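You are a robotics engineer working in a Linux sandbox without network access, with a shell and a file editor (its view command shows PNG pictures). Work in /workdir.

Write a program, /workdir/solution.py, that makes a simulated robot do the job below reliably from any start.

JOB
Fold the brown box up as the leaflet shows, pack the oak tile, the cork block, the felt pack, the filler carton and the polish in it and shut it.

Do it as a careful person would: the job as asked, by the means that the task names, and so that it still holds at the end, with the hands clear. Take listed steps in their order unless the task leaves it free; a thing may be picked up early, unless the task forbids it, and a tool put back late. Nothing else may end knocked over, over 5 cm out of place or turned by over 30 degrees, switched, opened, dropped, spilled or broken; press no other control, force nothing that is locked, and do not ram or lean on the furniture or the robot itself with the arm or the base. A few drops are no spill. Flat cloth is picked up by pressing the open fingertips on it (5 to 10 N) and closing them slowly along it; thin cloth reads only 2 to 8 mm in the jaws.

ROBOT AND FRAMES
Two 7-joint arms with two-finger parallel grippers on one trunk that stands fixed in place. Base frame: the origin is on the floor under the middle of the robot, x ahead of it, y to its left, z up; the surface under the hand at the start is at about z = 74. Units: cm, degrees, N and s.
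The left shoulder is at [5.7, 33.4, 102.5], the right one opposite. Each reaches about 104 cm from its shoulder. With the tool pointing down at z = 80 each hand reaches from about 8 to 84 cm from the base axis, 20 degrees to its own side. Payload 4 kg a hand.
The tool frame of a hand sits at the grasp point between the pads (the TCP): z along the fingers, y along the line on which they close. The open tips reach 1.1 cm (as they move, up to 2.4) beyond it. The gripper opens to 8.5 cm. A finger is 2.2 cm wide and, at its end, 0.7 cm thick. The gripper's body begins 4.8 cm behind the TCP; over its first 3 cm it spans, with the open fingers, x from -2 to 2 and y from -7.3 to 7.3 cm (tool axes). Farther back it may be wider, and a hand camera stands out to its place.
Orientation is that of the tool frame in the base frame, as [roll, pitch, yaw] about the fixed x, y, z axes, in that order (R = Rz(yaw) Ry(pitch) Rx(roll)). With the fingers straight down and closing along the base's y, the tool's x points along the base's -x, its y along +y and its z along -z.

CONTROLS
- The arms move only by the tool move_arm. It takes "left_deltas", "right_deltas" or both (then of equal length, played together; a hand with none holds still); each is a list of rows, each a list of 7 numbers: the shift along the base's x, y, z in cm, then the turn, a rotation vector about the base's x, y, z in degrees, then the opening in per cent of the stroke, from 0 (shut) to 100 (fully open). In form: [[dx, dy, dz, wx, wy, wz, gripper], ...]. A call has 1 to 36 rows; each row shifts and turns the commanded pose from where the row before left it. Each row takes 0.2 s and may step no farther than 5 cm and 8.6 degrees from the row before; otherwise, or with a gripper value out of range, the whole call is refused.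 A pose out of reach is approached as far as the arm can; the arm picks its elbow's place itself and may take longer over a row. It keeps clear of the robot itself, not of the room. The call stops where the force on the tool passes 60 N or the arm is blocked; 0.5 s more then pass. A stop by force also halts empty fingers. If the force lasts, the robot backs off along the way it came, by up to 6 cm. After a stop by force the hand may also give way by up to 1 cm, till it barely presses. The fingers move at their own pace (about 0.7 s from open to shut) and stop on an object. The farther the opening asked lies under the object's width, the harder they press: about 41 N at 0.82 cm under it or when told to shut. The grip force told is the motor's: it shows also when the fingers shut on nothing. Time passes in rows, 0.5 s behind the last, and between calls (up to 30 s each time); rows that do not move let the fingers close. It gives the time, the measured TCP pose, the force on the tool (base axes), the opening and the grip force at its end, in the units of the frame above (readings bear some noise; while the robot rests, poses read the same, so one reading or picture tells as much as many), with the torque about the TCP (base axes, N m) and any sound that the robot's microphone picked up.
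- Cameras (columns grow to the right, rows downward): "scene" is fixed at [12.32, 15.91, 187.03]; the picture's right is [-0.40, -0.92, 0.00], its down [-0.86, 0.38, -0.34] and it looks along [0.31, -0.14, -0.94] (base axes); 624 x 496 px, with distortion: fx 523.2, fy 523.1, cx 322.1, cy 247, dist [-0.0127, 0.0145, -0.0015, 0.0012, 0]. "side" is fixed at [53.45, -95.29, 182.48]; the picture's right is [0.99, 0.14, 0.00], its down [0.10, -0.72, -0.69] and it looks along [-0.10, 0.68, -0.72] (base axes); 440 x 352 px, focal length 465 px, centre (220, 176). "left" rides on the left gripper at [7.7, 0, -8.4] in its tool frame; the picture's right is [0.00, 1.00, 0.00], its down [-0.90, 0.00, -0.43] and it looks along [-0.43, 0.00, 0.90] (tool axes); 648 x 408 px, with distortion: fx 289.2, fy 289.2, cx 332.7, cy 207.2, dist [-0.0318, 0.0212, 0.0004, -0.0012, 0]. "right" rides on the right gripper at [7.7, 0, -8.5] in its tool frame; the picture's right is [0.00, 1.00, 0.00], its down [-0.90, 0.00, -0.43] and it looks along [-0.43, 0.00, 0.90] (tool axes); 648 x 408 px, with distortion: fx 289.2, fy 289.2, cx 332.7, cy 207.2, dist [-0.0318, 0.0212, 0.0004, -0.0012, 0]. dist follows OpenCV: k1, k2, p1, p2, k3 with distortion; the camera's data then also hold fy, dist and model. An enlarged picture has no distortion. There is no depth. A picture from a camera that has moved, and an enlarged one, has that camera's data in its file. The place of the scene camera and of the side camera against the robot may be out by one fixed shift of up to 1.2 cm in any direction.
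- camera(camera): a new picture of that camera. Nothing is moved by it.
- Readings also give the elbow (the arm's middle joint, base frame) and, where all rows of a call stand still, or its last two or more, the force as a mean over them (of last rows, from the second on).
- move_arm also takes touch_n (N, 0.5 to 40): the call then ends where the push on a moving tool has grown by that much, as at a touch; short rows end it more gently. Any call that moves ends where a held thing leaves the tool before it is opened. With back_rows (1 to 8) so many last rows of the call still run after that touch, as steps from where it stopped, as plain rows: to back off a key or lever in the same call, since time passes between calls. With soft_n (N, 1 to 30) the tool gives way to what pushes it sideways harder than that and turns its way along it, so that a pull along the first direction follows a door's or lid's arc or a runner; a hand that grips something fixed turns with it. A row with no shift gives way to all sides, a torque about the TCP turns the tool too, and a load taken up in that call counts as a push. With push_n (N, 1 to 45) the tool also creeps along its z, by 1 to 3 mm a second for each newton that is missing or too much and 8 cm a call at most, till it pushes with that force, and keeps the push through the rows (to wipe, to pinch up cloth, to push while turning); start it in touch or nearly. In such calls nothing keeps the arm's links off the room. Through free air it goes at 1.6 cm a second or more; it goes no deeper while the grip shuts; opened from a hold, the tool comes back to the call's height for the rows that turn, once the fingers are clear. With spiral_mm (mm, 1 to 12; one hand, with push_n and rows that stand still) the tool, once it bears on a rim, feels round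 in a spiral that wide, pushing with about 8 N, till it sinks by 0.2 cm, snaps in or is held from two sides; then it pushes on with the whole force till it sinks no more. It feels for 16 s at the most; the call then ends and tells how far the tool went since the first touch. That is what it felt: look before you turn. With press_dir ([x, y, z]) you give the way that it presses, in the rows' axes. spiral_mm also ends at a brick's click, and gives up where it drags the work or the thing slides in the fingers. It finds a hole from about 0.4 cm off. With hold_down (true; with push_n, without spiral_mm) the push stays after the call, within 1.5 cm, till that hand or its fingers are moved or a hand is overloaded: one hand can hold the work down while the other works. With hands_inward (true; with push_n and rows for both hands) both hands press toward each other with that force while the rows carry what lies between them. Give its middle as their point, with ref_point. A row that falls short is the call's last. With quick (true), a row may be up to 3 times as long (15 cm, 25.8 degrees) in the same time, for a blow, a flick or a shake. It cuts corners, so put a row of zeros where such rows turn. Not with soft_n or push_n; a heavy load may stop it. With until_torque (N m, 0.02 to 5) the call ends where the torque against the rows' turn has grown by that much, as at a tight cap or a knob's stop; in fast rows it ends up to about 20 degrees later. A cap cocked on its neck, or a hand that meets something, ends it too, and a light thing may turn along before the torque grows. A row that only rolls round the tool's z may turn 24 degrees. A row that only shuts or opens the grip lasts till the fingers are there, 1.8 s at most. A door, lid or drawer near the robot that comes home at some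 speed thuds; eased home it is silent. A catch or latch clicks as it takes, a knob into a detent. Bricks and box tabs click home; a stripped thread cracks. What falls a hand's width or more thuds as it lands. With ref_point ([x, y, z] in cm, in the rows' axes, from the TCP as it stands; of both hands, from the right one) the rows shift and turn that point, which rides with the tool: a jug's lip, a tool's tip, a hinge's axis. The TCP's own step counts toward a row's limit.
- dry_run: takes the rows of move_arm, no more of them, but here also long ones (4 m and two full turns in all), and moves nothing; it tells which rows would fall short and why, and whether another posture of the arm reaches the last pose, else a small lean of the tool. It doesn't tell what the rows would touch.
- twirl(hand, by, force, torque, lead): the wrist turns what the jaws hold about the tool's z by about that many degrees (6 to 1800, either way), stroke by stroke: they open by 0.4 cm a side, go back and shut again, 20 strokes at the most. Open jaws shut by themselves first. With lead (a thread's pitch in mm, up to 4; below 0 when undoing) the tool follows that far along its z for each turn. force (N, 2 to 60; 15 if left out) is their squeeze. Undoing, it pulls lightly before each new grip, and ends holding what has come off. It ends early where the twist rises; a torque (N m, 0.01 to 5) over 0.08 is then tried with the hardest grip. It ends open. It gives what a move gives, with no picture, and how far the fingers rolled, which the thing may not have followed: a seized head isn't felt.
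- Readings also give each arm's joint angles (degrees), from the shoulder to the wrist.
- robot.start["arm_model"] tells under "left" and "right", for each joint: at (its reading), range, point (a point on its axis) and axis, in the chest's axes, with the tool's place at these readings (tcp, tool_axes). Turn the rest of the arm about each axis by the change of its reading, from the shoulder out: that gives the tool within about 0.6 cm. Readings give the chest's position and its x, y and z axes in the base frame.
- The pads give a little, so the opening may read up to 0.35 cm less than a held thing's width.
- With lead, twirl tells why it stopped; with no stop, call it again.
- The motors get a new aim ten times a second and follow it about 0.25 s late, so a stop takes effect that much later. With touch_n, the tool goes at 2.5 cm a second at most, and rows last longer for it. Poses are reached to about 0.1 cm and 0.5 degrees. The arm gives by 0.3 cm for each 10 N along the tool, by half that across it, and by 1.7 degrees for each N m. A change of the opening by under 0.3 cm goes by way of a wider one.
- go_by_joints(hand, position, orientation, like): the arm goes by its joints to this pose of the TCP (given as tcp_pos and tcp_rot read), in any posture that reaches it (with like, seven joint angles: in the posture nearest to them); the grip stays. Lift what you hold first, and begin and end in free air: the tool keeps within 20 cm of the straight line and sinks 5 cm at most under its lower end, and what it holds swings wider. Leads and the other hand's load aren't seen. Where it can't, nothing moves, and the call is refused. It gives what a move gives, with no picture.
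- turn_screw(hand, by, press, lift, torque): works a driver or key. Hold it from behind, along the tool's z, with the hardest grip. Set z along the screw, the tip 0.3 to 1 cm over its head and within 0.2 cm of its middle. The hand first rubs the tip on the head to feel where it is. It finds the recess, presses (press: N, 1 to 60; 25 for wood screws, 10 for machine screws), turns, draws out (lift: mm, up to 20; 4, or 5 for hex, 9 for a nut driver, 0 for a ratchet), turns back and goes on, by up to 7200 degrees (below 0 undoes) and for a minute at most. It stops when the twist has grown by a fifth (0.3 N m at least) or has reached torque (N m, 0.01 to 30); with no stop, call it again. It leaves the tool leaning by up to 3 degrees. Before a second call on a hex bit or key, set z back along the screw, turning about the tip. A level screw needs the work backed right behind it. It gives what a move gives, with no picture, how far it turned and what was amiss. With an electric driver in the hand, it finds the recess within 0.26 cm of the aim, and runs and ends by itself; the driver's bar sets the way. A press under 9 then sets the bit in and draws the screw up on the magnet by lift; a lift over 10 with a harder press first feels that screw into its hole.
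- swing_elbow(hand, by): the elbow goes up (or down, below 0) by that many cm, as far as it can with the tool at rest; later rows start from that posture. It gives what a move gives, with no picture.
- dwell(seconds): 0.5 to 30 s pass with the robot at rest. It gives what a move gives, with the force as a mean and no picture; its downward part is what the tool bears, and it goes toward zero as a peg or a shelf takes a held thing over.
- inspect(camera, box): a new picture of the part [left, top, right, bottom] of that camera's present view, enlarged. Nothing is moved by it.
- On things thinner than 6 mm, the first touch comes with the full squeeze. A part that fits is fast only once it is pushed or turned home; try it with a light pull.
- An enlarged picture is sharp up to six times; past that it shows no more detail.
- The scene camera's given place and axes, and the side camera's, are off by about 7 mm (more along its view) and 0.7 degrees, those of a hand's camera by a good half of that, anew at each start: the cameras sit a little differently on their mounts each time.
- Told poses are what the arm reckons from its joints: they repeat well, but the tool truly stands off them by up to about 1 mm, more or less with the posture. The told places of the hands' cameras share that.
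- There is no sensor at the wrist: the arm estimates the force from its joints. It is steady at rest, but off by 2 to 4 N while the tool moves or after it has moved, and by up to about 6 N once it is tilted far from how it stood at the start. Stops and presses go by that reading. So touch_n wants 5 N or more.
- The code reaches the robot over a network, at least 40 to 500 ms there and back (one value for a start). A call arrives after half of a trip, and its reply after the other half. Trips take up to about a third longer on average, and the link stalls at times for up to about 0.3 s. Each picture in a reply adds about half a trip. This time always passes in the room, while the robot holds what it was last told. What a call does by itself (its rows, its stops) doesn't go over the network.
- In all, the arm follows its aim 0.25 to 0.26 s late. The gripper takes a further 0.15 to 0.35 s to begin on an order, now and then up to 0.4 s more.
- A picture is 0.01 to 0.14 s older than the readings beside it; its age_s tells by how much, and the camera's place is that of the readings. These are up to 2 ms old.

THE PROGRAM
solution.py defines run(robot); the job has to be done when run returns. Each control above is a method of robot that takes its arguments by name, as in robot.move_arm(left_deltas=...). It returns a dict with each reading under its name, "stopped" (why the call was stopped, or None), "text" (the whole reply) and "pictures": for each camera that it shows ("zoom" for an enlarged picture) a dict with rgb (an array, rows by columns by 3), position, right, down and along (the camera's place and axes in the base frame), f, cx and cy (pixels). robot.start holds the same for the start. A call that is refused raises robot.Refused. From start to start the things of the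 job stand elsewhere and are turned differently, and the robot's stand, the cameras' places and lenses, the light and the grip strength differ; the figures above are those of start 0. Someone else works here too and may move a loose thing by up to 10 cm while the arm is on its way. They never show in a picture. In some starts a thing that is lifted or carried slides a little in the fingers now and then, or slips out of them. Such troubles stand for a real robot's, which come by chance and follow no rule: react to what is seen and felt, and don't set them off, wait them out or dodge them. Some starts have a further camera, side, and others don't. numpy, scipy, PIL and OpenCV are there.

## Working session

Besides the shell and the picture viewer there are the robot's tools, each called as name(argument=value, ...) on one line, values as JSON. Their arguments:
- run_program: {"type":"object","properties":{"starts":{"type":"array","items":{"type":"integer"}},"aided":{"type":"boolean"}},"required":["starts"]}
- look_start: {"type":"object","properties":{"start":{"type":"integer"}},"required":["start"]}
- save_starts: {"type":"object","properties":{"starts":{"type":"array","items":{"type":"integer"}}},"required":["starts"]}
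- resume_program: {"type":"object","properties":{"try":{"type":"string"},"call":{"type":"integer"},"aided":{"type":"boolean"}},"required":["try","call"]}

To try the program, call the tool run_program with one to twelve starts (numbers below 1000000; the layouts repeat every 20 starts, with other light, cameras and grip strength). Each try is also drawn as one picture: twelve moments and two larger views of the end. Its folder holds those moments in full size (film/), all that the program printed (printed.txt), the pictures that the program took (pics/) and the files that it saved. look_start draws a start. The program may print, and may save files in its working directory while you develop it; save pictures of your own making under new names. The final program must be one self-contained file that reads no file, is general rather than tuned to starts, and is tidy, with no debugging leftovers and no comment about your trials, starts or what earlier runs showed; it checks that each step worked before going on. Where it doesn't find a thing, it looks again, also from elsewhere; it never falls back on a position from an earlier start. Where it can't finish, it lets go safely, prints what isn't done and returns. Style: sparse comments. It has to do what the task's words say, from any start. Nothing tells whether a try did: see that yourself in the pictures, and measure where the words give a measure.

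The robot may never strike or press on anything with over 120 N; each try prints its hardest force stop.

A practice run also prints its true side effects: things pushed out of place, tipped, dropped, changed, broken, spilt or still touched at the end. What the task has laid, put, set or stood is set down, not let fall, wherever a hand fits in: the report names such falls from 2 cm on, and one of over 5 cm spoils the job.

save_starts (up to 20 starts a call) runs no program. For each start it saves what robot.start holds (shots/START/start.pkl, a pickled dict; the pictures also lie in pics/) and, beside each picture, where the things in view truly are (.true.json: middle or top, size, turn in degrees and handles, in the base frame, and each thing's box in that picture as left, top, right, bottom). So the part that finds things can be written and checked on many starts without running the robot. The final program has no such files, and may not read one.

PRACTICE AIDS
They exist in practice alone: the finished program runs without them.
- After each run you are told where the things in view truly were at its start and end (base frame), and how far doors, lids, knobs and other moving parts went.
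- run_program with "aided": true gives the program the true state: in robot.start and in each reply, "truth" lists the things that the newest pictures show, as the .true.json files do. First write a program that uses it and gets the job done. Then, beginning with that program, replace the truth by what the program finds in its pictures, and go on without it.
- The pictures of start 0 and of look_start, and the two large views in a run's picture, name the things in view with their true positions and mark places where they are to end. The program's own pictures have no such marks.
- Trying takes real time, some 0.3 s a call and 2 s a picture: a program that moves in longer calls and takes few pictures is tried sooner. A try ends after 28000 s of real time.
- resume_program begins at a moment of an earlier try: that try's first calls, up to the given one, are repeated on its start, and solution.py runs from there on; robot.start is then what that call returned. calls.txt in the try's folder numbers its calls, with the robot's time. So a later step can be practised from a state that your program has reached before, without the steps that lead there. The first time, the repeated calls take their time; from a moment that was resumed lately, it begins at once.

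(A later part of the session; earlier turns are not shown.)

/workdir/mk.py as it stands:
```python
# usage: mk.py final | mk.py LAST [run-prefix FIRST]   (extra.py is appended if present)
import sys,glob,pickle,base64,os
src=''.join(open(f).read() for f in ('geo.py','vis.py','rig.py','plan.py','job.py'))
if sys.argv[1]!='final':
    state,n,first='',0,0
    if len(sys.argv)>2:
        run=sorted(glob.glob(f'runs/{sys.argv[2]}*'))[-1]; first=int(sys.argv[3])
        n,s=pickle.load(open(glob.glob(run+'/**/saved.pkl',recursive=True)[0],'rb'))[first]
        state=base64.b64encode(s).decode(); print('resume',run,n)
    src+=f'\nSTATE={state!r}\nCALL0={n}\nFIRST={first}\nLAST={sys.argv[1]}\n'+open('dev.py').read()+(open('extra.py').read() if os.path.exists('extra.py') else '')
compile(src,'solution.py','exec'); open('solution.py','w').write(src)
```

```bash
cd /workdir && cut -c1-150 runs/069_start80/log.txt | grep " s[3-9] \|rise\|SOUND\|TROU"; rm extra.py; python3 mk.py 8
```

```text
 #142 t281  s3 r:[-0,-14.4,3.3] F[-0,-1,-2] fw=60 
 #143 t282  s4 r:[-0,-12.9,3.9] F[0,-2,-1] fw=79 
 #144 t284  s5 r:[0,-11,6.2] F[0,-1,2] wt=52 fw=85 
 #145 t285  s6 r:[0,-10.7,7.4] F[1,-1,1] wt=55 fw=74 
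 #146 t286  s7 r:[-0,-9.5,6.5] F[-1,-0,1] iw=12 wt=68 fw=79 
 #147 t287  s8 r:[-0.1,-6.8,5.4] F[0,0,1] iw=14 wt=78 fw=87 
 #148 t292  s9 r:[-0,-6.3,4.5] F[1,-0,2] wt=89 fw=91 
 #149 t293 rise r:[-0,-6.2,12] F[0,-0,-1] iw=10 wt=49 fw=50 
 #150 t294 rise l:[-0,5.9,9] F[1,-2,-1] 
SOUND #176 click, click
 #177 t338 rise l:[-0,5.5,9] F[1,-1,-0] r:[0.1,-10.2,8.9] F[-1,0,-1] 
```

run_program(starts=[2000,2004,2005,2006,2010,2013,2015,2016], aided=true)

```text
start 2000: the program ran to its end; ended at 314 s after 151 calls; force stops 0; side effects: none; picture: runs/070_start2000/film.png
truly, at the start (base frame, cm): brown box middle [49.1, 3.0, 74.1], turned -19.0 degrees; oak tile middle [72.7, 48.7, 74.9], turned 90.0 degrees; brown box inside top [49.2, 3.2, 74.3], turned -19.0 degrees; cork block middle [42.5, 42.2, 74.9], turned 64.0 degrees; felt pack middle [41.7, -38.6, 74.9], turned -134.0 degrees; filler carton middle [40.6, -24.7, 74.8], turned -48.0 degrees; polish middle [30.2, -24.5, 74.9], turned 159.0 degrees; brown box right front ear middle [56.8, -13.6, 74.1], turned to -0.0 degrees (shut 90.0, open 0.0); brown box inner wall middle [43.1, -14.6, 74.1], turned to 0.0 degrees (shut 90.0, open 0.0); brown box wall top middle [44.0, -12.1, 74.1], turned to 0.0 degrees (shut 90.0, open 0.0); brown box front wall middle [44.9, -9.4, 74.1], turned to -0.0 degrees (shut 90.0, open 0.0); brown box right side middle [61.1, -1.1, 74.1], turned to 0.0 degrees (shut 90.0, open 0.0); brown box left front ear middle [32.9, -5.5, 74.1], turned to -0.0 degrees (shut 90.0, open 0.0); leaflet middle [79.0, -4.9, 87.3], turned -102.0 degrees; brown box left lid wing middle [46.5, 31.4, 74.1], turned to 0.0 degrees (shut 90.0, open 0.0); brown box left back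 ear middle [41.4, 19.4, 74.1], turned to 0.0 degrees (shut 90.0, open 0.0)
truly, at the end (base frame, cm): brown box middle [48.7, 3.0, 74.1], turned -19.0 degrees; oak tile middle [72.7, 48.7, 74.9], turned 90.0 degrees; brown box inside top [48.7, 3.2, 74.3], turned -19.0 degrees; cork block middle [42.5, 42.2, 74.9], turned 64.0 degrees; felt pack middle [41.7, -38.6, 74.9], turned -134.0 degrees; filler carton middle [40.6, -24.7, 74.8], turned -48.0 degrees; polish middle [30.2, -24.5, 74.9], turned 159.0 degrees; brown box wall top middle [45.2, -6.7, 79.0], turned to 94.8 degrees (shut 90.0, open 0.0); brown box inner wall middle [45.3, -6.4, 76.6], turned to 84.3 degrees (shut 90.0, open 0.0); brown box front wall middle [45.1, -7.0, 76.6], turned to 89.5 degrees (shut 90.0, open 0.0); brown box right front ear middle [52.0, -9.1, 76.6], turned to 89.6 degrees (shut 90.0, open 0.0); brown box right back ear middle [59.0, 10.2, 76.6], turned to 92.5 degrees (shut 90.0, open 0.0); brown box left back ear middle [45.1, 15.1, 76.6], turned to 93.6 degrees (shut 90.0, open 0.0); brown box back wall middle [53.0, 15.4, 74.2], turned to 0.2 degrees (shut 90.0, open 0.0); brown box right side middle [58.2, -0.3, 76.6], turned to 90.3 degrees (shut 90.0, open 0.0); brown box left side middle [39.1, 6.4, 76.6], turned to 90.5 degrees (shut 90.0, open 0.0)
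truly, parts that move: brown box right front ear turns from 90 (shut) to 0 (open) degrees: -0 at the start, -75.6 to 161.8 on the way, 89.6 at the end; brown box inner wall turns from 90 (shut) to 0 (open) degrees: 0 at the start, -0.7 to 108.9 on the way, 84.3 at the end; brown box wall top turns from 90 (shut) to 0 (open) degrees: 0 at the start, 0 to 98.2 on the way, 94.8 at the end; brown box front wall turns from 90 (shut) to 0 (open) degrees: -0 at the start, -0 to 90.8 on the way, 89.5 at the end; brown box right side turns from 90 (shut) to 0 (open) degrees: 0 at the start, 0 to 160 on the way, 90.3 at the end; brown box left front ear turns from 90 (shut) to 0 (open) degrees: -0 at the start, -75.9 to 165.7 on the way, 89.6 at the end; brown box left lid wing turns from 90 (shut) to 0 (open) degrees: 0 at the start, 0 to 0 on the way, 0 at the end; brown box left back ear turns from 90 (shut) to 0 (open) degrees: 0 at the start, -75.8 to 164.7 on the way, 93.6 at the end
DONE #151 t312 cpu65

start 2004: the program ran to its end; ended at 366 s after 181 calls; force stops 0; side effects: none; picture: runs/070_start2004/film.png
truly, at the start (base frame, cm): brown box middle [55.8, -6.0, 74.1], turned -26.0 degrees; oak tile middle [43.6, 18.3, 74.9], turned 84.0 degrees; brown box inside top [55.9, -5.9, 74.3], turned -26.0 degrees; cork block middle [53.4, 37.4, 74.9], turned 115.0 degrees; felt pack middle [45.5, -49.2, 74.9], turned -32.0 degrees; filler carton middle [54.7, -48.2, 74.8], turned -94.0 degrees; polish middle [43.9, -38.7, 74.9], turned 126.0 degrees; brown box left back ear middle [50.2, 11.2, 74.1], turned to 0.0 degrees (shut 90.0, open 0.0); brown box back wall middle [61.6, 5.7, 74.1], turned to -0.0 degrees (shut 90.0, open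 0.0); brown box left lid wing middle [56.8, 22.5, 74.1], turned to 0.0 degrees (shut 90.0, open 0.0); brown box left side middle [44.5, -0.5, 74.1], turned to 0.0 degrees (shut 90.0, open 0.0); brown box lid middle [67.1, 17.1, 74.1], turned to 0.0 degrees (shut 90.0, open 0.0); brown box right back ear middle [72.9, 0.2, 74.1], turned to 0.0 degrees (shut 90.0, open 0.0); brown box right lid wing middle [77.7, 12.3, 74.1], turned to 0.0 degrees (shut 90.0, open 0.0); brown box right side middle [67.2, -11.6, 74.1], turned to 0.0 degrees (shut 90.0, open 0.0); brown box lid flap middle [72.5, 28.0, 74.1], turned to 0.0 degrees (shut 90.0, open 0.0)
truly, at the end (base frame, cm): brown box middle [55.6, -5.8, 74.1], turned -26.0 degrees; oak tile middle [43.6, 18.3, 74.9], turned 84.0 degrees; brown box inside top [55.7, -5.7, 74.3], turned -26.0 degrees; cork block middle [53.4, 37.4, 74.9], turned 115.0 degrees; felt pack middle [45.5, -49.2, 74.9], turned -32.0 degrees; filler carton middle [54.7, -48.2, 74.8], turned -94.0 degrees; polish middle [43.9, -38.7, 74.9], turned 126.0 degrees; brown box wall top middle [51.0, -15.1, 79.1], turned to 90.0 degrees (shut 90.0, open 0.0); brown box inner wall middle [51.2, -14.8, 76.6], turned to 89.2 degrees (shut 90.0, open 0.0); brown box front wall middle [50.9, -15.4, 76.6], turned to 89.4 degrees (shut 90.0, open 0.0); brown box left back ear middle [53.5, 6.5, 76.6], turned to 93.2 degrees (shut 90.0, open 0.0); brown box right back ear middle [66.8, 0.1, 76.6], turned to 89.1 degrees (shut 90.0, open 0.0); brown box back wall middle [61.5, 5.9, 74.2], turned to 0.2 degrees (shut 90.0, open 0.0); brown box left side middle [46.5, -1.3, 76.6], turned to 90.3 degrees (shut 90.0, open 0.0); brown box right side middle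 [64.7, -10.4, 76.6], turned to 90.3 degrees (shut 90.0, open 0.0); brown box lid middle [67.1, 17.2, 74.2], turned to -0.2 degrees (shut 90.0, open 0.0)
truly, parts that move: brown box left back ear turns from 90 (shut) to 0 (open) degrees: 0 at the start, -74.3 to 164.2 on the way, 93.2 at the end; brown box back wall turns from 90 (shut) to 0 (open) degrees: -0 at the start, -0 to 0.3 on the way, 0.2 at the end; brown box left lid wing turns from 90 (shut) to 0 (open) degrees: 0 at the start, 0 to 0 on the way, 0 at the end; brown box left side turns from 90 (shut) to 0 (open) degrees: 0 at the start, 0 to 159.6 on the way, 90.3 at the end; brown box lid turns from 90 (shut) to 0 (open) degrees: 0 at the start, -0.2 to 0 on the way, -0.2 at the end; brown box right back ear turns from 90 (shut) to 0 (open) degrees: 0 at the start, -75.8 to 157.2 on the way, 89.1 at the end; brown box right lid wing turns from 90 (shut) to 0 (open) degrees: 0 at the start, 0 to 0 on the way, 0 at the end; brown box right side turns from 90 (shut) to 0 (open) degrees: 0 at the start, 0 to 160.1 on the way, 90.3 at the end
Could not raise the front wall: its edge has not come up
DONE #181 t364 cpu70

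start 2005: the program ran to its end; ended at 287 s after 152 calls; force stops 0; side effects: none; picture: runs/070_start2005/film.png
truly, at the start (base frame, cm): brown box middle [40.1, -16.7, 74.1], turned -19.0 degrees; oak tile middle [71.5, 20.8, 74.9], turned 163.0 degrees; brown box inside top [40.2, -16.5, 74.3], turned -19.0 degrees; cork block middle [42.8, 38.4, 74.9], turned 48.0 degrees; felt pack middle [43.6, -49.9, 74.9], turned 147.0 degrees; filler carton middle [53.1, -53.1, 74.8], turned 173.0 degrees; polish middle [27.5, -43.5, 74.9], turned -50.0 degrees; brown box right front ear middle [47.8, -33.3, 74.1], turned to -0.0 degrees (shut 90.0, open 0.0); brown box left back ear middle [32.4, -0.3, 74.1], turned to 0.0 degrees (shut 90.0, open 0.0); brown box inner wall middle [34.1, -34.4, 74.1], turned to 0.0 degrees (shut 90.0, open 0.0); brown box wall top middle [35.0, -31.8, 74.1], turned to 0.0 degrees (shut 90.0, open 0.0); brown box back wall middle [44.4, -4.3, 74.1], turned to -0.0 degrees (shut 90.0, open 0.0); brown box left lid wing middle [37.5, 11.7, 74.1], turned to 0.0 degrees (shut 90.0, open 0.0); brown box front wall middle [35.9, -29.1, 74.1], turned to -0.0 degrees (shut 90.0, open 0.0); brown box lid middle [48.4, 7.7, 74.1], turned to 0.0 degrees (shut 90.0, open 0.0); brown box right side middle [52.1, -20.8, 74.1], turned to 0.0 degrees (shut 90.0, open 0.0)
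truly, at the end (base frame, cm): brown box middle [39.8, -16.9, 74.1], turned -19.0 degrees; oak tile middle [71.5, 20.8, 74.9], turned 163.0 degrees; brown box inside top [39.8, -16.7, 74.3], turned -19.0 degrees; cork block middle [42.8, 38.4, 74.9], turned 48.0 degrees; felt pack middle [43.6, -49.9, 74.9], turned 147.0 degrees; filler carton middle [53.1, -53.1, 74.8], turned 173.0 degrees; polish middle [27.5, -43.5, 74.9], turned -50.0 degrees; brown box wall top middle [36.4, -26.7, 79.0], turned to 94.0 degrees (shut 90.0, open 0.0); brown box inner wall middle [36.5, -26.3, 76.6], turned to 85.1 degrees (shut 90.0, open 0.0); brown box front wall middle [36.3, -27.0, 76.6], turned to 89.4 degrees (shut 90.0, open 0.0); brown box left front ear middle [29.6, -24.3, 76.6], turned to 89.6 degrees (shut 90.0, open 0.0); brown box right front ear middle [43.2, -29.0, 76.6], turned to 89.6 degrees (shut 90.0, open 0.0); brown box right back ear middle [50.1, -9.7, 76.6], turned to 93.0 degrees (shut 90.0, open 0.0); brown box left back ear middle [36.1, -4.9, 76.6], turned to 92.7 degrees (shut 90.0, open 0.0); brown box back wall middle [44.1, -4.5, 74.2], turned to 0.3 degrees (shut 90.0, open 0.0); brown box right side middle [49.4, -20.2, 76.6], turned to 90.4 degrees (shut 90.0, open 0.0)
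truly, parts that move: brown box right front ear turns from 90 (shut) to 0 (open) degrees: -0 at the start, -76.7 to 163.9 on the way, 89.6 at the end; brown box left back ear turns from 90 (shut) to 0 (open) degrees: 0 at the start, -76.3 to 164 on the way, 92.7 at the end; brown box inner wall turns from 90 (shut) to 0 (open) degrees: 0 at the start, -0.9 to 109.3 on the way, 85.1 at the end; brown box wall top turns from 90 (shut) to 0 (open) degrees: 0 at the start, 0 to 98.3 on the way, 94 at the end; brown box back wall turns from 90 (shut) to 0 (open) degrees: -0 at the start, -0 to 0.4 on the way, 0.3 at the end; brown box left lid wing turns from 90 (shut) to 0 (open) degrees: 0 at the start, 0 to 0 on the way, 0 at the end; brown box front wall turns from 90 (shut) to 0 (open) degrees: -0 at the start, -0 to 90.8 on the way, 89.4 at the end; brown box lid turns from 90 (shut) to 0 (open) degrees: 0 at the start, 0 to 0 on the way, 0 at the end
DONE #152 t286 cpu65

start 2006: the program ran to its end; ended at 422 s after 190 calls; force stops 0; side effects: none; picture: runs/070_start2006/film.png
truly, at the start (base frame, cm): brown box middle [56.0, 3.6, 74.1], turned -7.0 degrees; oak tile middle [70.5, 50.8, 74.9], turned 162.0 degrees; brown box inside top [56.0, 3.8, 74.3], turned -7.0 degrees; cork block middle [50.4, 53.1, 74.9], turned 1.0 degrees; felt pack middle [41.2, -23.9, 74.9], turned -175.0 degrees; filler carton middle [61.7, -33.3, 74.8], turned -79.0 degrees; polish middle [43.1, -35.5, 74.9], turned -130.0 degrees; brown box lid middle [59.3, 29.2, 74.1], turned to 0.0 degrees (shut 90.0, open 0.0); brown box left lid wing middle [47.8, 31.0, 74.1], turned to 0.0 degrees (shut 90.0, open 0.0); brown box inner wall middle [53.7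, -14.9, 74.1], turned to 0.0 degrees (shut 90.0, open 0.0); brown box back wall middle [57.7, 16.7, 74.1], turned to -0.0 degrees (shut 90.0, open 0.0); brown box wall top middle [54.0, -12.1, 74.1], turned to 0.0 degrees (shut 90.0, open 0.0); brown box left back ear middle [45.2, 18.2, 74.1], turned to 0.0 degrees (shut 90.0, open 0.0); brown box front wall middle [54.4, -9.4, 74.1], turned to -0.0 degrees (shut 90.0, open 0.0); brown box left front ear middle [41.8, -7.9, 74.1], turned to -0.0 degrees (shut 90.0, open 0.0); brown box lid flap middle [60.8, 41.2, 74.1], turned to 0.0 degrees (shut 90.0, open 0.0)
truly, at the end (base frame, cm): brown box middle [55.3, 3.2, 74.1], turned -8.0 degrees; oak tile middle [70.5, 50.8, 74.9], turned 162.0 degrees; brown box inside top [55.3, 3.3, 74.3], turned -8.0 degrees; cork block middle [50.4, 53.1, 74.9], turned 1.0 degrees; felt pack middle [41.2, -23.9, 74.9], turned -175.0 degrees; filler carton middle [61.7, -33.3, 74.8], turned -79.0 degrees; polish middle [43.1, -35.5, 74.9], turned -130.0 degrees; brown box wall top middle [53.8, -7.1, 79.1], turned to 87.8 degrees (shut 90.0, open 0.0); brown box inner wall middle [53.9, -6.7, 76.7], turned to 91.3 degrees (shut 90.0, open 0.0); brown box front wall middle [53.8, -7.4, 76.6], turned to 89.4 degrees (shut 90.0, open 0.0); brown box right front ear middle [61.0, -8.1, 76.6], turned to 89.6 degrees (shut 90.0, open 0.0); brown box left back ear middle [49.4, 14.3, 76.6], turned to 93.3 degrees (shut 90.0, open 0.0); brown box right back ear middle [64.0, 12.2, 76.6], turned to 92.5 degrees (shut 90.0, open 0.0); brown box back wall middle [57.1, 16.1, 74.2], turned to 0.3 degrees (shut 90.0, open 0.0); brown box left side middle [45.3, 4.6, 76.6], turned to 90.5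 degrees (shut 90.0, open 0.0); brown box right side middle [65.3, 1.7, 76.6], turned to 90.3 degrees (shut 90.0, open 0.0)
truly, parts that move: brown box lid turns from 90 (shut) to 0 (open) degrees: 0 at the start, -0.3 to 0 on the way, -0.3 at the end; brown box left lid wing turns from 90 (shut) to 0 (open) degrees: 0 at the start, 0 to 0 on the way, 0 at the end; brown box inner wall turns from 90 (shut) to 0 (open) degrees: 0 at the start, -0.9 to 109.3 on the way, 91.3 at the end; brown box back wall turns from 90 (shut) to 0 (open) degrees: -0 at the start, -0 to 0.4 on the way, 0.3 at the end; brown box wall top turns from 90 (shut) to 0 (open) degrees: 0 at the start, 0 to 98.4 on the way, 87.8 at the end; brown box left back ear turns from 90 (shut) to 0 (open) degrees: 0 at the start, -73.8 to 164.2 on the way, 93.3 at the end; brown box front wall turns from 90 (shut) to 0 (open) degrees: -0 at the start, -0 to 90.8 on the way, 89.4 at the end; brown box left front ear turns from 90 (shut) to 0 (open) degrees: -0 at the start, -73.9 to 164.5 on the way, 89.6 at the end
Could not lock the front wall: the tabs have not clicked
DONE #190 t419 cpu77

start 2010: the program ran to its end; ended at 301 s after 155 calls; force stops 0; side effects: none; picture: runs/070_start2010/film.png
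truly, at the start (base frame, cm): brown box middle [62.4, -5.6, 74.1], turned -16.0 degrees; oak tile middle [71.0, 39.7, 74.9], turned 44.0 degrees; brown box inside top [62.5, -5.5, 74.3], turned -16.0 degrees; cork block middle [57.6, 42.8, 74.9], turned -31.0 degrees; felt pack middle [62.8, -36.8, 74.9], turned 60.0 degrees; filler carton middle [73.9, -32.9, 74.8], turned -37.0 degrees; polish middle [53.1, -33.4, 74.9], turned -148.0 degrees; brown box left back ear middle [54.0, 10.4, 74.1], turned to 0.0 degrees (shut 90.0, open 0.0); brown box left lid wing middle [58.6, 22.6, 74.1], turned to 0.0 degrees (shut 90.0, open 0.0); brown box inner wall middle [57.2, -23.5, 74.1], turned to 0.0 degrees (shut 90.0, open 0.0); brown box left front ear middle [46.6, -14.8, 74.1], turned to -0.0 degrees (shut 90.0, open 0.0); brown box wall top middle [58.0, -20.9, 74.1], turned to 0.0 degrees (shut 90.0, open 0.0); brown box front wall middle [58.8, -18.2, 74.1], turned to -0.0 degrees (shut 90.0, open 0.0); brown box lid middle [69.7, 19.0, 74.1], turned to 0.0 degrees (shut 90.0, open 0.0); brown box back wall middle [66.1, 7.0, 74.1], turned to -0.0 degrees (shut 90.0, open 0.0); brown box left side middle [50.3, -2.1, 74.1], turned to 0.0 degrees (shut 90.0, open 0.0)
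truly, at the end (base frame, cm): brown box middle [61.8, -5.7, 74.1], turned -18.0 degrees; oak tile middle [71.0, 39.7, 74.9], turned 44.0 degrees; brown box inside top [61.9, -5.5, 74.3], turned -18.0 degrees; cork block middle [57.6, 42.8, 74.9], turned -31.0 degrees; felt pack middle [62.8, -36.8, 74.9], turned 60.0 degrees; filler carton middle [73.9, -32.9, 74.8], turned -37.0 degrees; polish middle [53.1, -33.4, 74.9], turned -148.0 degrees; brown box wall top middle [58.7, -15.5, 79.0], turned to 94.8 degrees (shut 90.0, open 0.0); brown box inner wall middle [58.8, -15.2, 76.6], turned to 84.4 degrees (shut 90.0, open 0.0); brown box front wall middle [58.6, -15.9, 76.6], turned to 89.5 degrees (shut 90.0, open 0.0); brown box left back ear middle [57.9, 6.3, 76.6], turned to 92.5 degrees (shut 90.0, open 0.0); brown box right back ear middle [71.9, 1.8, 76.6], turned to 92.0 degrees (shut 90.0, open 0.0); brown box back wall middle [65.8, 6.8, 74.2], turned to 0.2 degrees (shut 90.0, open 0.0); brown box left side middle [52.2, -2.6, 76.6], turned to 90.5 degrees (shut 90.0, open 0.0); brown box right side middle [71.5, -8.7, 76.6], turned to 90.5 degrees (shut 90.0, open 0.0); brown box lid middle [69.6, 18.8, 74.2], turned to -0.2 degrees (shut 90.0, open 0.0)
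truly, parts that move: brown box left back ear turns from 90 (shut) to 0 (open) degrees: 0 at the start, -72.9 to 163 on the way, 92.5 at the end; brown box left lid wing turns from 90 (shut) to 0 (open) degrees: 0 at the start, 0 to 0 on the way, 0 at the end; brown box inner wall turns from 90 (shut) to 0 (open) degrees: 0 at the start, -0.9 to 109.7 on the way, 84.4 at the end; brown box left front ear turns from 90 (shut) to 0 (open) degrees: -0 at the start, -72.9 to 167 on the way, 89.6 at the end; brown box wall top turns from 90 (shut) to 0 (open) degrees: 0 at the start, 0 to 98.3 on the way, 94.8 at the end; brown box front wall turns from 90 (shut) to 0 (open) degrees: -0 at the start, -0 to 91 on the way, 89.5 at the end; brown box lid turns from 90 (shut) to 0 (open) degrees: 0 at the start, -0.2 to 0 on the way, -0.2 at the end; brown box back wall turns from 90 (shut) to 0 (open) degrees: -0 at the start, -0 to 0.3 on the way, 0.2 at the end
DONE #155 t300 cpu68

start 2013: the program ran to its end; ended at 290 s after 154 calls; force stops 0; side effects: none; picture: runs/070_start2013/film.png
truly, at the start (base frame, cm): brown box middle [56.8, -22.0, 74.1], turned -23.0 degrees; oak tile middle [78.6, 30.9, 74.9], turned -145.0 degrees; brown box inside top [56.9, -21.8, 74.3], turned -23.0 degrees; cork block middle [50.7, 23.3, 74.9], turned -89.0 degrees; felt pack middle [53.0, -52.0, 74.9], turned 128.0 degrees; filler carton middle [77.1, -52.7, 74.8], turned -96.0 degrees; polish middle [42.9, -43.3, 74.9], turned -112.0 degrees; brown box inner wall middle [49.6, -39.2, 74.1], turned to 0.0 degrees (shut 90.0, open 0.0); brown box wall top middle [50.7, -36.7, 74.1], turned to 0.0 degrees (shut 90.0, open 0.0); brown box front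 wall middle [51.7, -34.1, 74.1], turned to -0.0 degrees (shut 90.0, open 0.0); brown box left lid wing middle [56.1, 6.6, 74.1], turned to 0.0 degrees (shut 90.0, open 0.0); brown box right front ear middle [63.3, -39.1, 74.1], turned to -0.0 degrees (shut 90.0, open 0.0); brown box left back ear middle [50.2, -5.1, 74.1], turned to 0.0 degrees (shut 90.0, open 0.0); brown box lid middle [66.7, 1.8, 74.1], turned to 0.0 degrees (shut 90.0, open 0.0); brown box left front ear middle [40.1, -29.3, 74.1], turned to -0.0 degrees (shut 90.0, open 0.0); brown box back wall middle [61.9, -9.9, 74.1], turned to -0.0 degrees (shut 90.0, open 0.0)
truly, at the end (base frame, cm): brown box middle [56.4, -21.9, 74.1], turned -23.0 degrees; oak tile middle [78.6, 30.9, 74.9], turned -145.0 degrees; brown box inside top [56.5, -21.8, 74.3], turned -23.0 degrees; cork block middle [50.7, 23.3, 74.9], turned -89.0 degrees; felt pack middle [53.0, -52.0, 74.9], turned 128.0 degrees; filler carton middle [77.1, -52.7, 74.8], turned -96.0 degrees; polish middle [42.9, -43.3, 74.9], turned -112.0 degrees; brown box wall top middle [52.4, -31.5, 79.0], turned to 93.4 degrees (shut 90.0, open 0.0); brown box inner wall middle [52.5, -31.1, 76.6], turned to 85.8 degrees (shut 90.0, open 0.0); brown box front wall middle [52.3, -31.8, 76.6], turned to 89.4 degrees (shut 90.0, open 0.0); brown box right front ear middle [59.0, -34.3, 76.6], turned to 89.6 degrees (shut 90.0, open 0.0); brown box left front ear middle [45.8, -28.6, 76.6], turned to 89.6 degrees (shut 90.0, open 0.0); brown box left back ear middle [53.6, -9.7, 76.6], turned to 93.0 degrees (shut 90.0, open 0.0); brown box right back ear middle [67.3, -15.2, 76.6], turned to 88.2 degrees (shut 90.0, open 0.0); brown box back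 wall middle [61.6, -9.9, 74.2], turned to 0.2 degrees (shut 90.0, open 0.0); brown box left side middle [47.1, -18.0, 76.6], turned to 90.3 degrees (shut 90.0, open 0.0)
truly, parts that move: brown box inner wall turns from 90 (shut) to 0 (open) degrees: 0 at the start, -0.8 to 109 on the way, 85.8 at the end; brown box wall top turns from 90 (shut) to 0 (open) degrees: 0 at the start, 0 to 98.4 on the way, 93.4 at the end; brown box front wall turns from 90 (shut) to 0 (open) degrees: -0 at the start, -0 to 90.7 on the way, 89.4 at the end; brown box left lid wing turns from 90 (shut) to 0 (open) degrees: 0 at the start, 0 to 0 on the way, 0 at the end; brown box right front ear turns from 90 (shut) to 0 (open) degrees: -0 at the start, -76.4 to 162.2 on the way, 89.6 at the end; brown box left back ear turns from 90 (shut) to 0 (open) degrees: 0 at the start, -73.1 to 164.4 on the way, 93 at the end; brown box lid turns from 90 (shut) to 0 (open) degrees: 0 at the start, -0.1 to 0 on the way, -0.1 at the end; brown box left front ear turns from 90 (shut) to 0 (open) degrees: -0 at the start, -73.1 to 162.7 on the way, 89.6 at the end
DONE #154 t290 cpu64

start 2015: the program ran to its end; ended at 335 s after 184 calls; force stops 0; side effects: none; picture: runs/070_start2015/film.png
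truly, at the start (base frame, cm): brown box middle [60.5, 4.5, 74.1], turned -15.0 degrees; oak tile middle [86.0, 46.8, 74.9], turned 46.0 degrees; brown box inside top [60.5, 4.7, 74.3], turned -15.0 degrees; cork block middle [59.5, 51.7, 74.9], turned -89.0 degrees; felt pack middle [54.6, -23.2, 74.9], turned 157.0 degrees; filler carton middle [76.9, -36.0, 74.8], turned 171.0 degrees; polish middle [52.5, -37.7, 74.9], turned 100.0 degrees; brown box inner wall middle [55.7, -13.5, 74.1], turned to 0.0 degrees (shut 90.0, open 0.0); brown box wall top middle [56.4, -10.9, 74.1], turned to 0.0 degrees (shut 90.0, open 0.0); brown box front wall middle [57.1, -8.2, 74.1], turned to -0.0 degrees (shut 90.0, open 0.0); brown box right front ear middle [69.3, -11.5, 74.1], turned to -0.0 degrees (shut 90.0, open 0.0); brown box left back ear middle [51.7, 20.4, 74.1], turned to 0.0 degrees (shut 90.0, open 0.0); brown box left front ear middle [44.9, -5.1, 74.1], turned to -0.0 degrees (shut 90.0, open 0.0); brown box left side middle [48.3, 7.7, 74.1], turned to 0.0 degrees (shut 90.0, open 0.0); brown box left lid wing middle [56.0, 32.7, 74.1], turned to 0.0 degrees (shut 90.0, open 0.0); brown box back wall middle [63.9, 17.2, 74.1], turned to -0.0 degrees (shut 90.0, open 0.0)
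truly, at the end (base frame, cm): brown box middle [59.5, 3.6, 74.1], turned -17.0 degrees; oak tile middle [86.0, 46.8, 74.9], turned 46.0 degrees; brown box inside top [59.6, 3.8, 74.3], turned -17.0 degrees; cork block middle [59.5, 51.7, 74.9], turned -89.0 degrees; felt pack middle [54.6, -23.2, 74.9], turned 157.0 degrees; filler carton middle [76.9, -36.0, 74.8], turned 171.0 degrees; polish middle [52.5, -37.7, 74.9], turned 100.0 degrees; brown box wall top middle [56.6, -6.3, 79.0], turned to 91.2 degrees (shut 90.0, open 0.0); brown box inner wall middle [56.7, -5.9, 76.6], turned to 88.0 degrees (shut 90.0, open 0.0); brown box front wall middle [56.5, -6.6, 76.6], turned to 89.4 degrees (shut 90.0, open 0.0); brown box right front ear middle [63.5, -8.4, 76.6], turned to 89.6 degrees (shut 90.0, open 0.0); brown box left front ear middle [49.7, -4.3, 76.6], turned to 89.6 degrees (shut 90.0, open 0.0); brown box right back ear middle [69.5, 11.5, 76.6], turned to 88.4 degrees (shut 90.0, open 0.0); brown box left back ear middle [55.3, 15.5, 76.6], turned to 92.8 degrees (shut 90.0, open 0.0); brown box back wall middle [63.2, 16.2, 74.2], turned to 0.4 degrees (shut 90.0, open 0.0); brown box right side middle [69.2, 0.7, 76.6], turned to 90.3 degrees (shut 90.0, open 0.0)
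truly, parts that move: brown box inner wall turns from 90 (shut) to 0 (open) degrees: 0 at the start, -0.3 to 108.7 on the way, 88 at the end; brown box wall top turns from 90 (shut) to 0 (open) degrees: 0 at the start, -0.2 to 98.2 on the way, 91.2 at the end; brown box front wall turns from 90 (shut) to 0 (open) degrees: -0 at the start, -0 to 91 on the way, 89.4 at the end; brown box right front ear turns from 90 (shut) to 0 (open) degrees: -0 at the start, -69.2 to 163.3 on the way, 89.6 at the end; brown box left back ear turns from 90 (shut) to 0 (open) degrees: 0 at the start, -72.3 to 164.3 on the way, 92.8 at the end; brown box left front ear turns from 90 (shut) to 0 (open) degrees: -0 at the start, -72.4 to 164.1 on the way, 89.6 at the end; brown box left side turns from 90 (shut) to 0 (open) degrees: 0 at the start, 0 to 158.9 on the way, 90.4 at the end; brown box left lid wing turns from 90 (shut) to 0 (open) degrees: 0 at the start, 0 to 0 on the way, 0 at the end
Could not raise the front wall: its edge has not come up
DONE #184 t334 cpu73

start 2016: the program ran to its end; ended at 349 s after 188 calls; force stops 0; side effects: none; picture: runs/070_start2016/film.png
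truly, at the start (base frame, cm): brown box middle [53.4, -2.4, 74.1], turned -5.0 degrees; oak tile middle [73.3, 39.2, 74.9], turned -7.0 degrees; brown box inside top [53.4, -2.3, 74.3], turned -5.0 degrees; cork block middle [47.5, 43.9, 74.9], turned 37.0 degrees; felt pack middle [62.5, -35.9, 74.9], turned 33.0 degrees; filler carton middle [45.6, -31.6, 74.8], turned -125.0 degrees; polish middle [51.7, -44.0, 74.9], turned 120.0 degrees; brown box back wall middle [54.6, 10.6, 74.1], turned to -0.0 degrees (shut 90.0, open 0.0); brown box lid middle [55.7, 23.2, 74.1], turned to 0.0 degrees (shut 90.0, open 0.0); brown box left back ear middle [42.0, 11.7, 74.1], turned to 0.0 degrees (shut 90.0, open 0.0); brown box left lid wing middle [44.1, 24.6, 74.1], turned to 0.0 degrees (shut 90.0, open 0.0); brown box right back ear middle [67.1, 9.5, 74.1], turned to 0.0 degrees (shut 90.0, open 0.0); brown box right lid wing middle [67.3, 22.5, 74.1], turned to 0.0 degrees (shut 90.0, open 0.0); brown box left side middle [40.8, -1.3, 74.1], turned to 0.0 degrees (shut 90.0, open 0.0); brown box inner wall middle [51.7, -21.0, 74.1], turned to 0.0 degrees (shut 90.0, open 0.0); brown box wall top middle [52.0, -18.3, 74.1], turned to 0.0 degrees (shut 90.0, open 0.0)
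truly, at the end (base frame, cm): brown box middle [50.8, -2.5, 74.1], turned -7.0 degrees; oak tile middle [73.3, 39.2, 74.9], turned -7.0 degrees; brown box inside top [50.8, -2.3, 74.3], turned -7.0 degrees; cork block middle [47.5, 43.9, 74.9], turned 37.0 degrees; felt pack middle [62.5, -35.9, 74.9], turned 33.0 degrees; filler carton middle [45.6, -31.6, 74.8], turned -125.0 degrees; polish middle [51.7, -44.0, 74.9], turned 120.0 degrees; brown box wall top middle [49.5, -12.7, 79.0], turned to 92.5 degrees (shut 90.0, open 0.0); brown box inner wall middle [49.6, -12.4, 76.6], turned to 86.6 degrees (shut 90.0, open 0.0); brown box front wall middle [49.5, -13.1, 76.6], turned to 89.4 degrees (shut 90.0, open 0.0); brown box left front ear middle [42.4, -11.8, 76.6], turned to 89.6 degrees (shut 90.0, open 0.0); brown box right front ear middle [56.7, -13.6, 76.6], turned to 89.6 degrees (shut 90.0, open 0.0); brown box left back ear middle [44.7, 8.6, 76.6], turned to 93.0 degrees (shut 90.0, open 0.0); brown box right back ear middle [59.4, 6.8, 76.6], turned to 91.3 degrees (shut 90.0, open 0.0); brown box back wall middle [52.4, 10.6, 74.2], turned to 0.2 degrees (shut 90.0, open 0.0); brown box left side middle [40.8, -1.2, 76.6], turned to 90.4 degrees (shut 90.0, open 0.0)
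truly, parts that move: brown box back wall turns from 90 (shut) to 0 (open) degrees: -0 at the start, -0 to 0.3 on the way, 0.2 at the end; brown box lid turns from 90 (shut) to 0 (open) degrees: 0 at the start, 0 to 0 on the way, 0 at the end; brown box left back ear turns from 90 (shut) to 0 (open) degrees: 0 at the start, -75.1 to 163.9 on the way, 93 at the end; brown box left lid wing turns from 90 (shut) to 0 (open) degrees: 0 at the start, 0 to 0 on the way, 0 at the end; brown box right back ear turns from 90 (shut) to 0 (open) degrees: 0 at the start, -76.2 to 160.9 on the way, 91.3 at the end; brown box right lid wing turns from 90 (shut) to 0 (open) degrees: 0 at the start, 0 to 0 on the way, 0 at the end; brown box left side turns from 90 (shut) to 0 (open) degrees: 0 at the start, 0 to 159.8 on the way, 90.4 at the end; brown box inner wall turns from 90 (shut) to 0 (open) degrees: 0 at the start, -1.6 to 109.3 on the way, 86.6 at the end
Could not raise the front wall: its edge has not come up
DONE #188 t348 cpu79
```

```bash
cd /workdir && for d in runs/070_*; do echo "$d"; sed -n '/^== 7/,/^== 8/p' $d/log.txt | grep "plan\|lift_edge\|LIFT\|rise r" | sed 's/ + l.*//; s/#[0-9]* t[0-9]* //' | cut -c1-80 | tr '\n' ';'; echo; done
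```

```text
runs/070_start2000
 plan r c7 [0,-23,9]A(-90;8,-0) sw12 r1.8; lift_edge r:[-0.1,-22.1,0] F[-2,-16,8] ; lift_edge r:[-0.1,-19.9,5.6] F[-0,-8,1] iw=14 wt=23 fw=16 ; LIFT 36.0; rise r:[-0,-6.2,11.9] F[-3,-1,1] Ffe=92 iw=4 wt=47 fw=51 ;
runs/070_start2004
 plan r c2 [0,-23,9]A(90;-0,-0) sw32 r9.0; lift_edge r:[0.1,-22.1,0] F[-0,-17,9] ; lift_edge r:[-0.1,-19.4,5.5] F[-2,1,-0] wt=6 iw=-2 ; LIFT 0.0; plan r c3 [2.5,-23,9]A(90;8,-0) sw32 r9.0; lift_edge r:[2.6,-22.1,0.1] F[1,-16,8] ; lift_edge r:[2.5,-19.6,5.6] F[1,-5,-0] fw=19 wt=26 iw=12 ; LIFT 36.0; rise r:[2.6,-6.1,11.9] F[-1,0,-2] fw=51 wt=35 iw=16 Ffe=93 ;
runs/070_start2005
 plan r c6 [5.6,-23,9]A(-90;8,-0) sw32 r5.2; lift_edge r:[5.6,-22.3,0] F[-2,-13,8] ; lift_edge r:[5.6,-20.3,5.7] F[2,-5,1] iw=14 wt=16 fw=18 ; LIFT 36.0; rise r:[5.5,-6.5,11.9] F[-2,1,0] Ffe=93 iw=6 wt=46 fw=50 Ns=89 ;
runs/070_start2006
 plan r c3 [0,-23,9]A(-90;8,-0) sw32 r9.0; lift_edge r:[0,-22,0] F[0,-13,6] ; lift_edge r:[-0,-20,5.7] F[2,-9,2] iw=14 wt=17 fw=20 ; LIFT 36.0; rise r:[0.2,-6.4,12] F[0,1,0] iw=7 wt=44 fw=51 Ffe=93 ;
runs/070_start2010
 plan r c4 [0,-23,9]A(-90;8,-0) sw32 r2.4; lift_edge r:[0.1,-22.1,0] F[-0,-15,8] ; lift_edge r:[0.1,-20,5.7] F[2,-8,3] iw=14 wt=16 fw=20 ; LIFT 36.0; rise r:[0.2,-6.6,12] F[-0,0,0] iw=10 wt=38 fw=51 Ffe=92 ;
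runs/070_start2013
 plan r c2 [2.5,-23,9]A(-90;-0,-0) sw32 r2.5; lift_edge r:[2.5,-22.1,-0] F[-1,-15,7] ; lift_edge r:[2.6,-19.8,5.6] F[1,-7,2] iw=14 wt=27 fw=15 ; LIFT 36.0; rise r:[2.7,-6.3,12] F[-0,-0,-0] iw=1 wt=50 fw=50 Ffe=92 Ns=90 ;
runs/070_start2015
 plan r c4 [0,-23,9]A(-90;8,-0) sw32 r1.2; lift_edge r:[0.2,-22,0.1] F[-1,-13,6] ; lift_edge r:[-0.2,-19.5,5.7] F[-1,1,-2] ; LIFT 0.0; plan r c3 [5.6,-23,9]A(-90;-0,-0) sw32 r1.6; lift_edge r:[5.9,-22.3,0.1] F[-1,-14,10] ; lift_edge r:[5.6,-20.3,5.6] F[-1,-9,4] iw=14 wt=16 fw=19 ; LIFT 36.0; rise r:[5.9,-6.5,12] F[-1,-2,1] iw=9 wt=40 fw=51 Ffe=93 Fs=88 ;
runs/070_start2016
 plan r c8 [8.6,-23,9]A(90;8,-0) sw32 r6.6; lift_edge r:[8.6,-22.1,0.1] F[-1,-14,8] ; lift_edge r:[8.4,-19.3,5.6] F[-2,-0,0] iw=-2 wt=4 ; LIFT 0.0; plan r c7 [0,-23,9]A(-90;8,-0) sw32 r1.5; lift_edge r:[0.1,-22.1,0.1] F[-1,-15,6] ; lift_edge r:[-0,-19.8,5.7] F[-2,-8,-0] iw=12 wt=22 fw=20 ; LIFT 36.0; rise r:[0.2,-6.4,12] F[-2,-1,-1] iw=12 wt=39 fw=51 Ffe=92 Fs=88 ;
```

```bash
cd /workdir && cat fall.sh && sh fall.sh 200 3 2>&1 | tail -30; awk 'length>125' geo.py vis.py rig.py plan.py job.py
```

```text
# [RETRY=1] fall.sh [cost limit]: stand-in on all 20 layouts, two at a time
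rm -f my/fk/*.txt; python3 mk.py 99
seq 0 19 | xargs -P2 -n10 sh -c 'd=$(mktemp -d -p /workdir/my); ln -s /workdir/shots /workdir/my $d; cd $d; python3 /workdir/fake.py "$@" 2>&1; rm $d/*; rmdir $d' _ | grep "DONE\|Error" | sed 's/DONE.*/DONE/' | sort | uniq -c
python3 fks.py ${1:-70} | cut -c1-100 | head -${2:-40}
     20 CRASH AttributeError("'Fake' object has no attribute 'camera'") line 1498
Traceback (most recent call last):
  File "/workdir/fks.py", line 13, in <module>
    elif l.split()[0] in ('SHORT','LEAF','LIMIT','BIGJOINT','TROUBLE','FAILED') or (l.startswith('CLOSE') and float(l.split()[1])<-.5): print(s,step,l[:130])
         ~~~~~~~~~^^^
IndexError: list index out of range
```

```bash
cd /workdir && cat mk.py && wc -l geo.py vis.py rig.py plan.py job.py && ls my | tail -30
```

```text
# usage: mk.py final | mk.py LAST [run-prefix FIRST]   (extra.py is appended if present)
import sys,glob,pickle,base64,os
src=''.join(open(f).read() for f in ('geo.py','vis.py','rig.py','plan.py','job.py'))
if sys.argv[1]!='final':
    state,n,first='',0,0
    if len(sys.argv)>2:
        run=sorted(glob.glob(f'runs/{sys.argv[2]}*'))[-1]; first=int(sys.argv[3])
        n,s=pickle.load(open(glob.glob(run+'/**/saved.pkl',recursive=True)[0],'rb'))[first]
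        state=base64.b64encode(s).decode(); print('resume',run,n)
    src+=f'\nSTATE={state!r}\nCALL0={n}\nFIRST={first}\nLAST={sys.argv[1]}\n'+open('dev.py').read()+(open('extra.py').read() if os.path.exists('extra.py') else '')
compile(src,'solution.py','exec'); open('solution.py','w').write(src)
  188 geo.py
  254 vis.py
  232 rig.py
  290 plan.py
  503 job.py
 1467 total
t26.py
t27.py
t28.py
t29.py
t3.py
t30.py
t31.py
t32.py
t33.py
t34.py
t35.py
t4.py
t5.py
t6.py
t7.py
t8.py
t9.py
v035
v039
v044
v046
v049
v052
v054
v058
v061
v063
v064
va
vb
```

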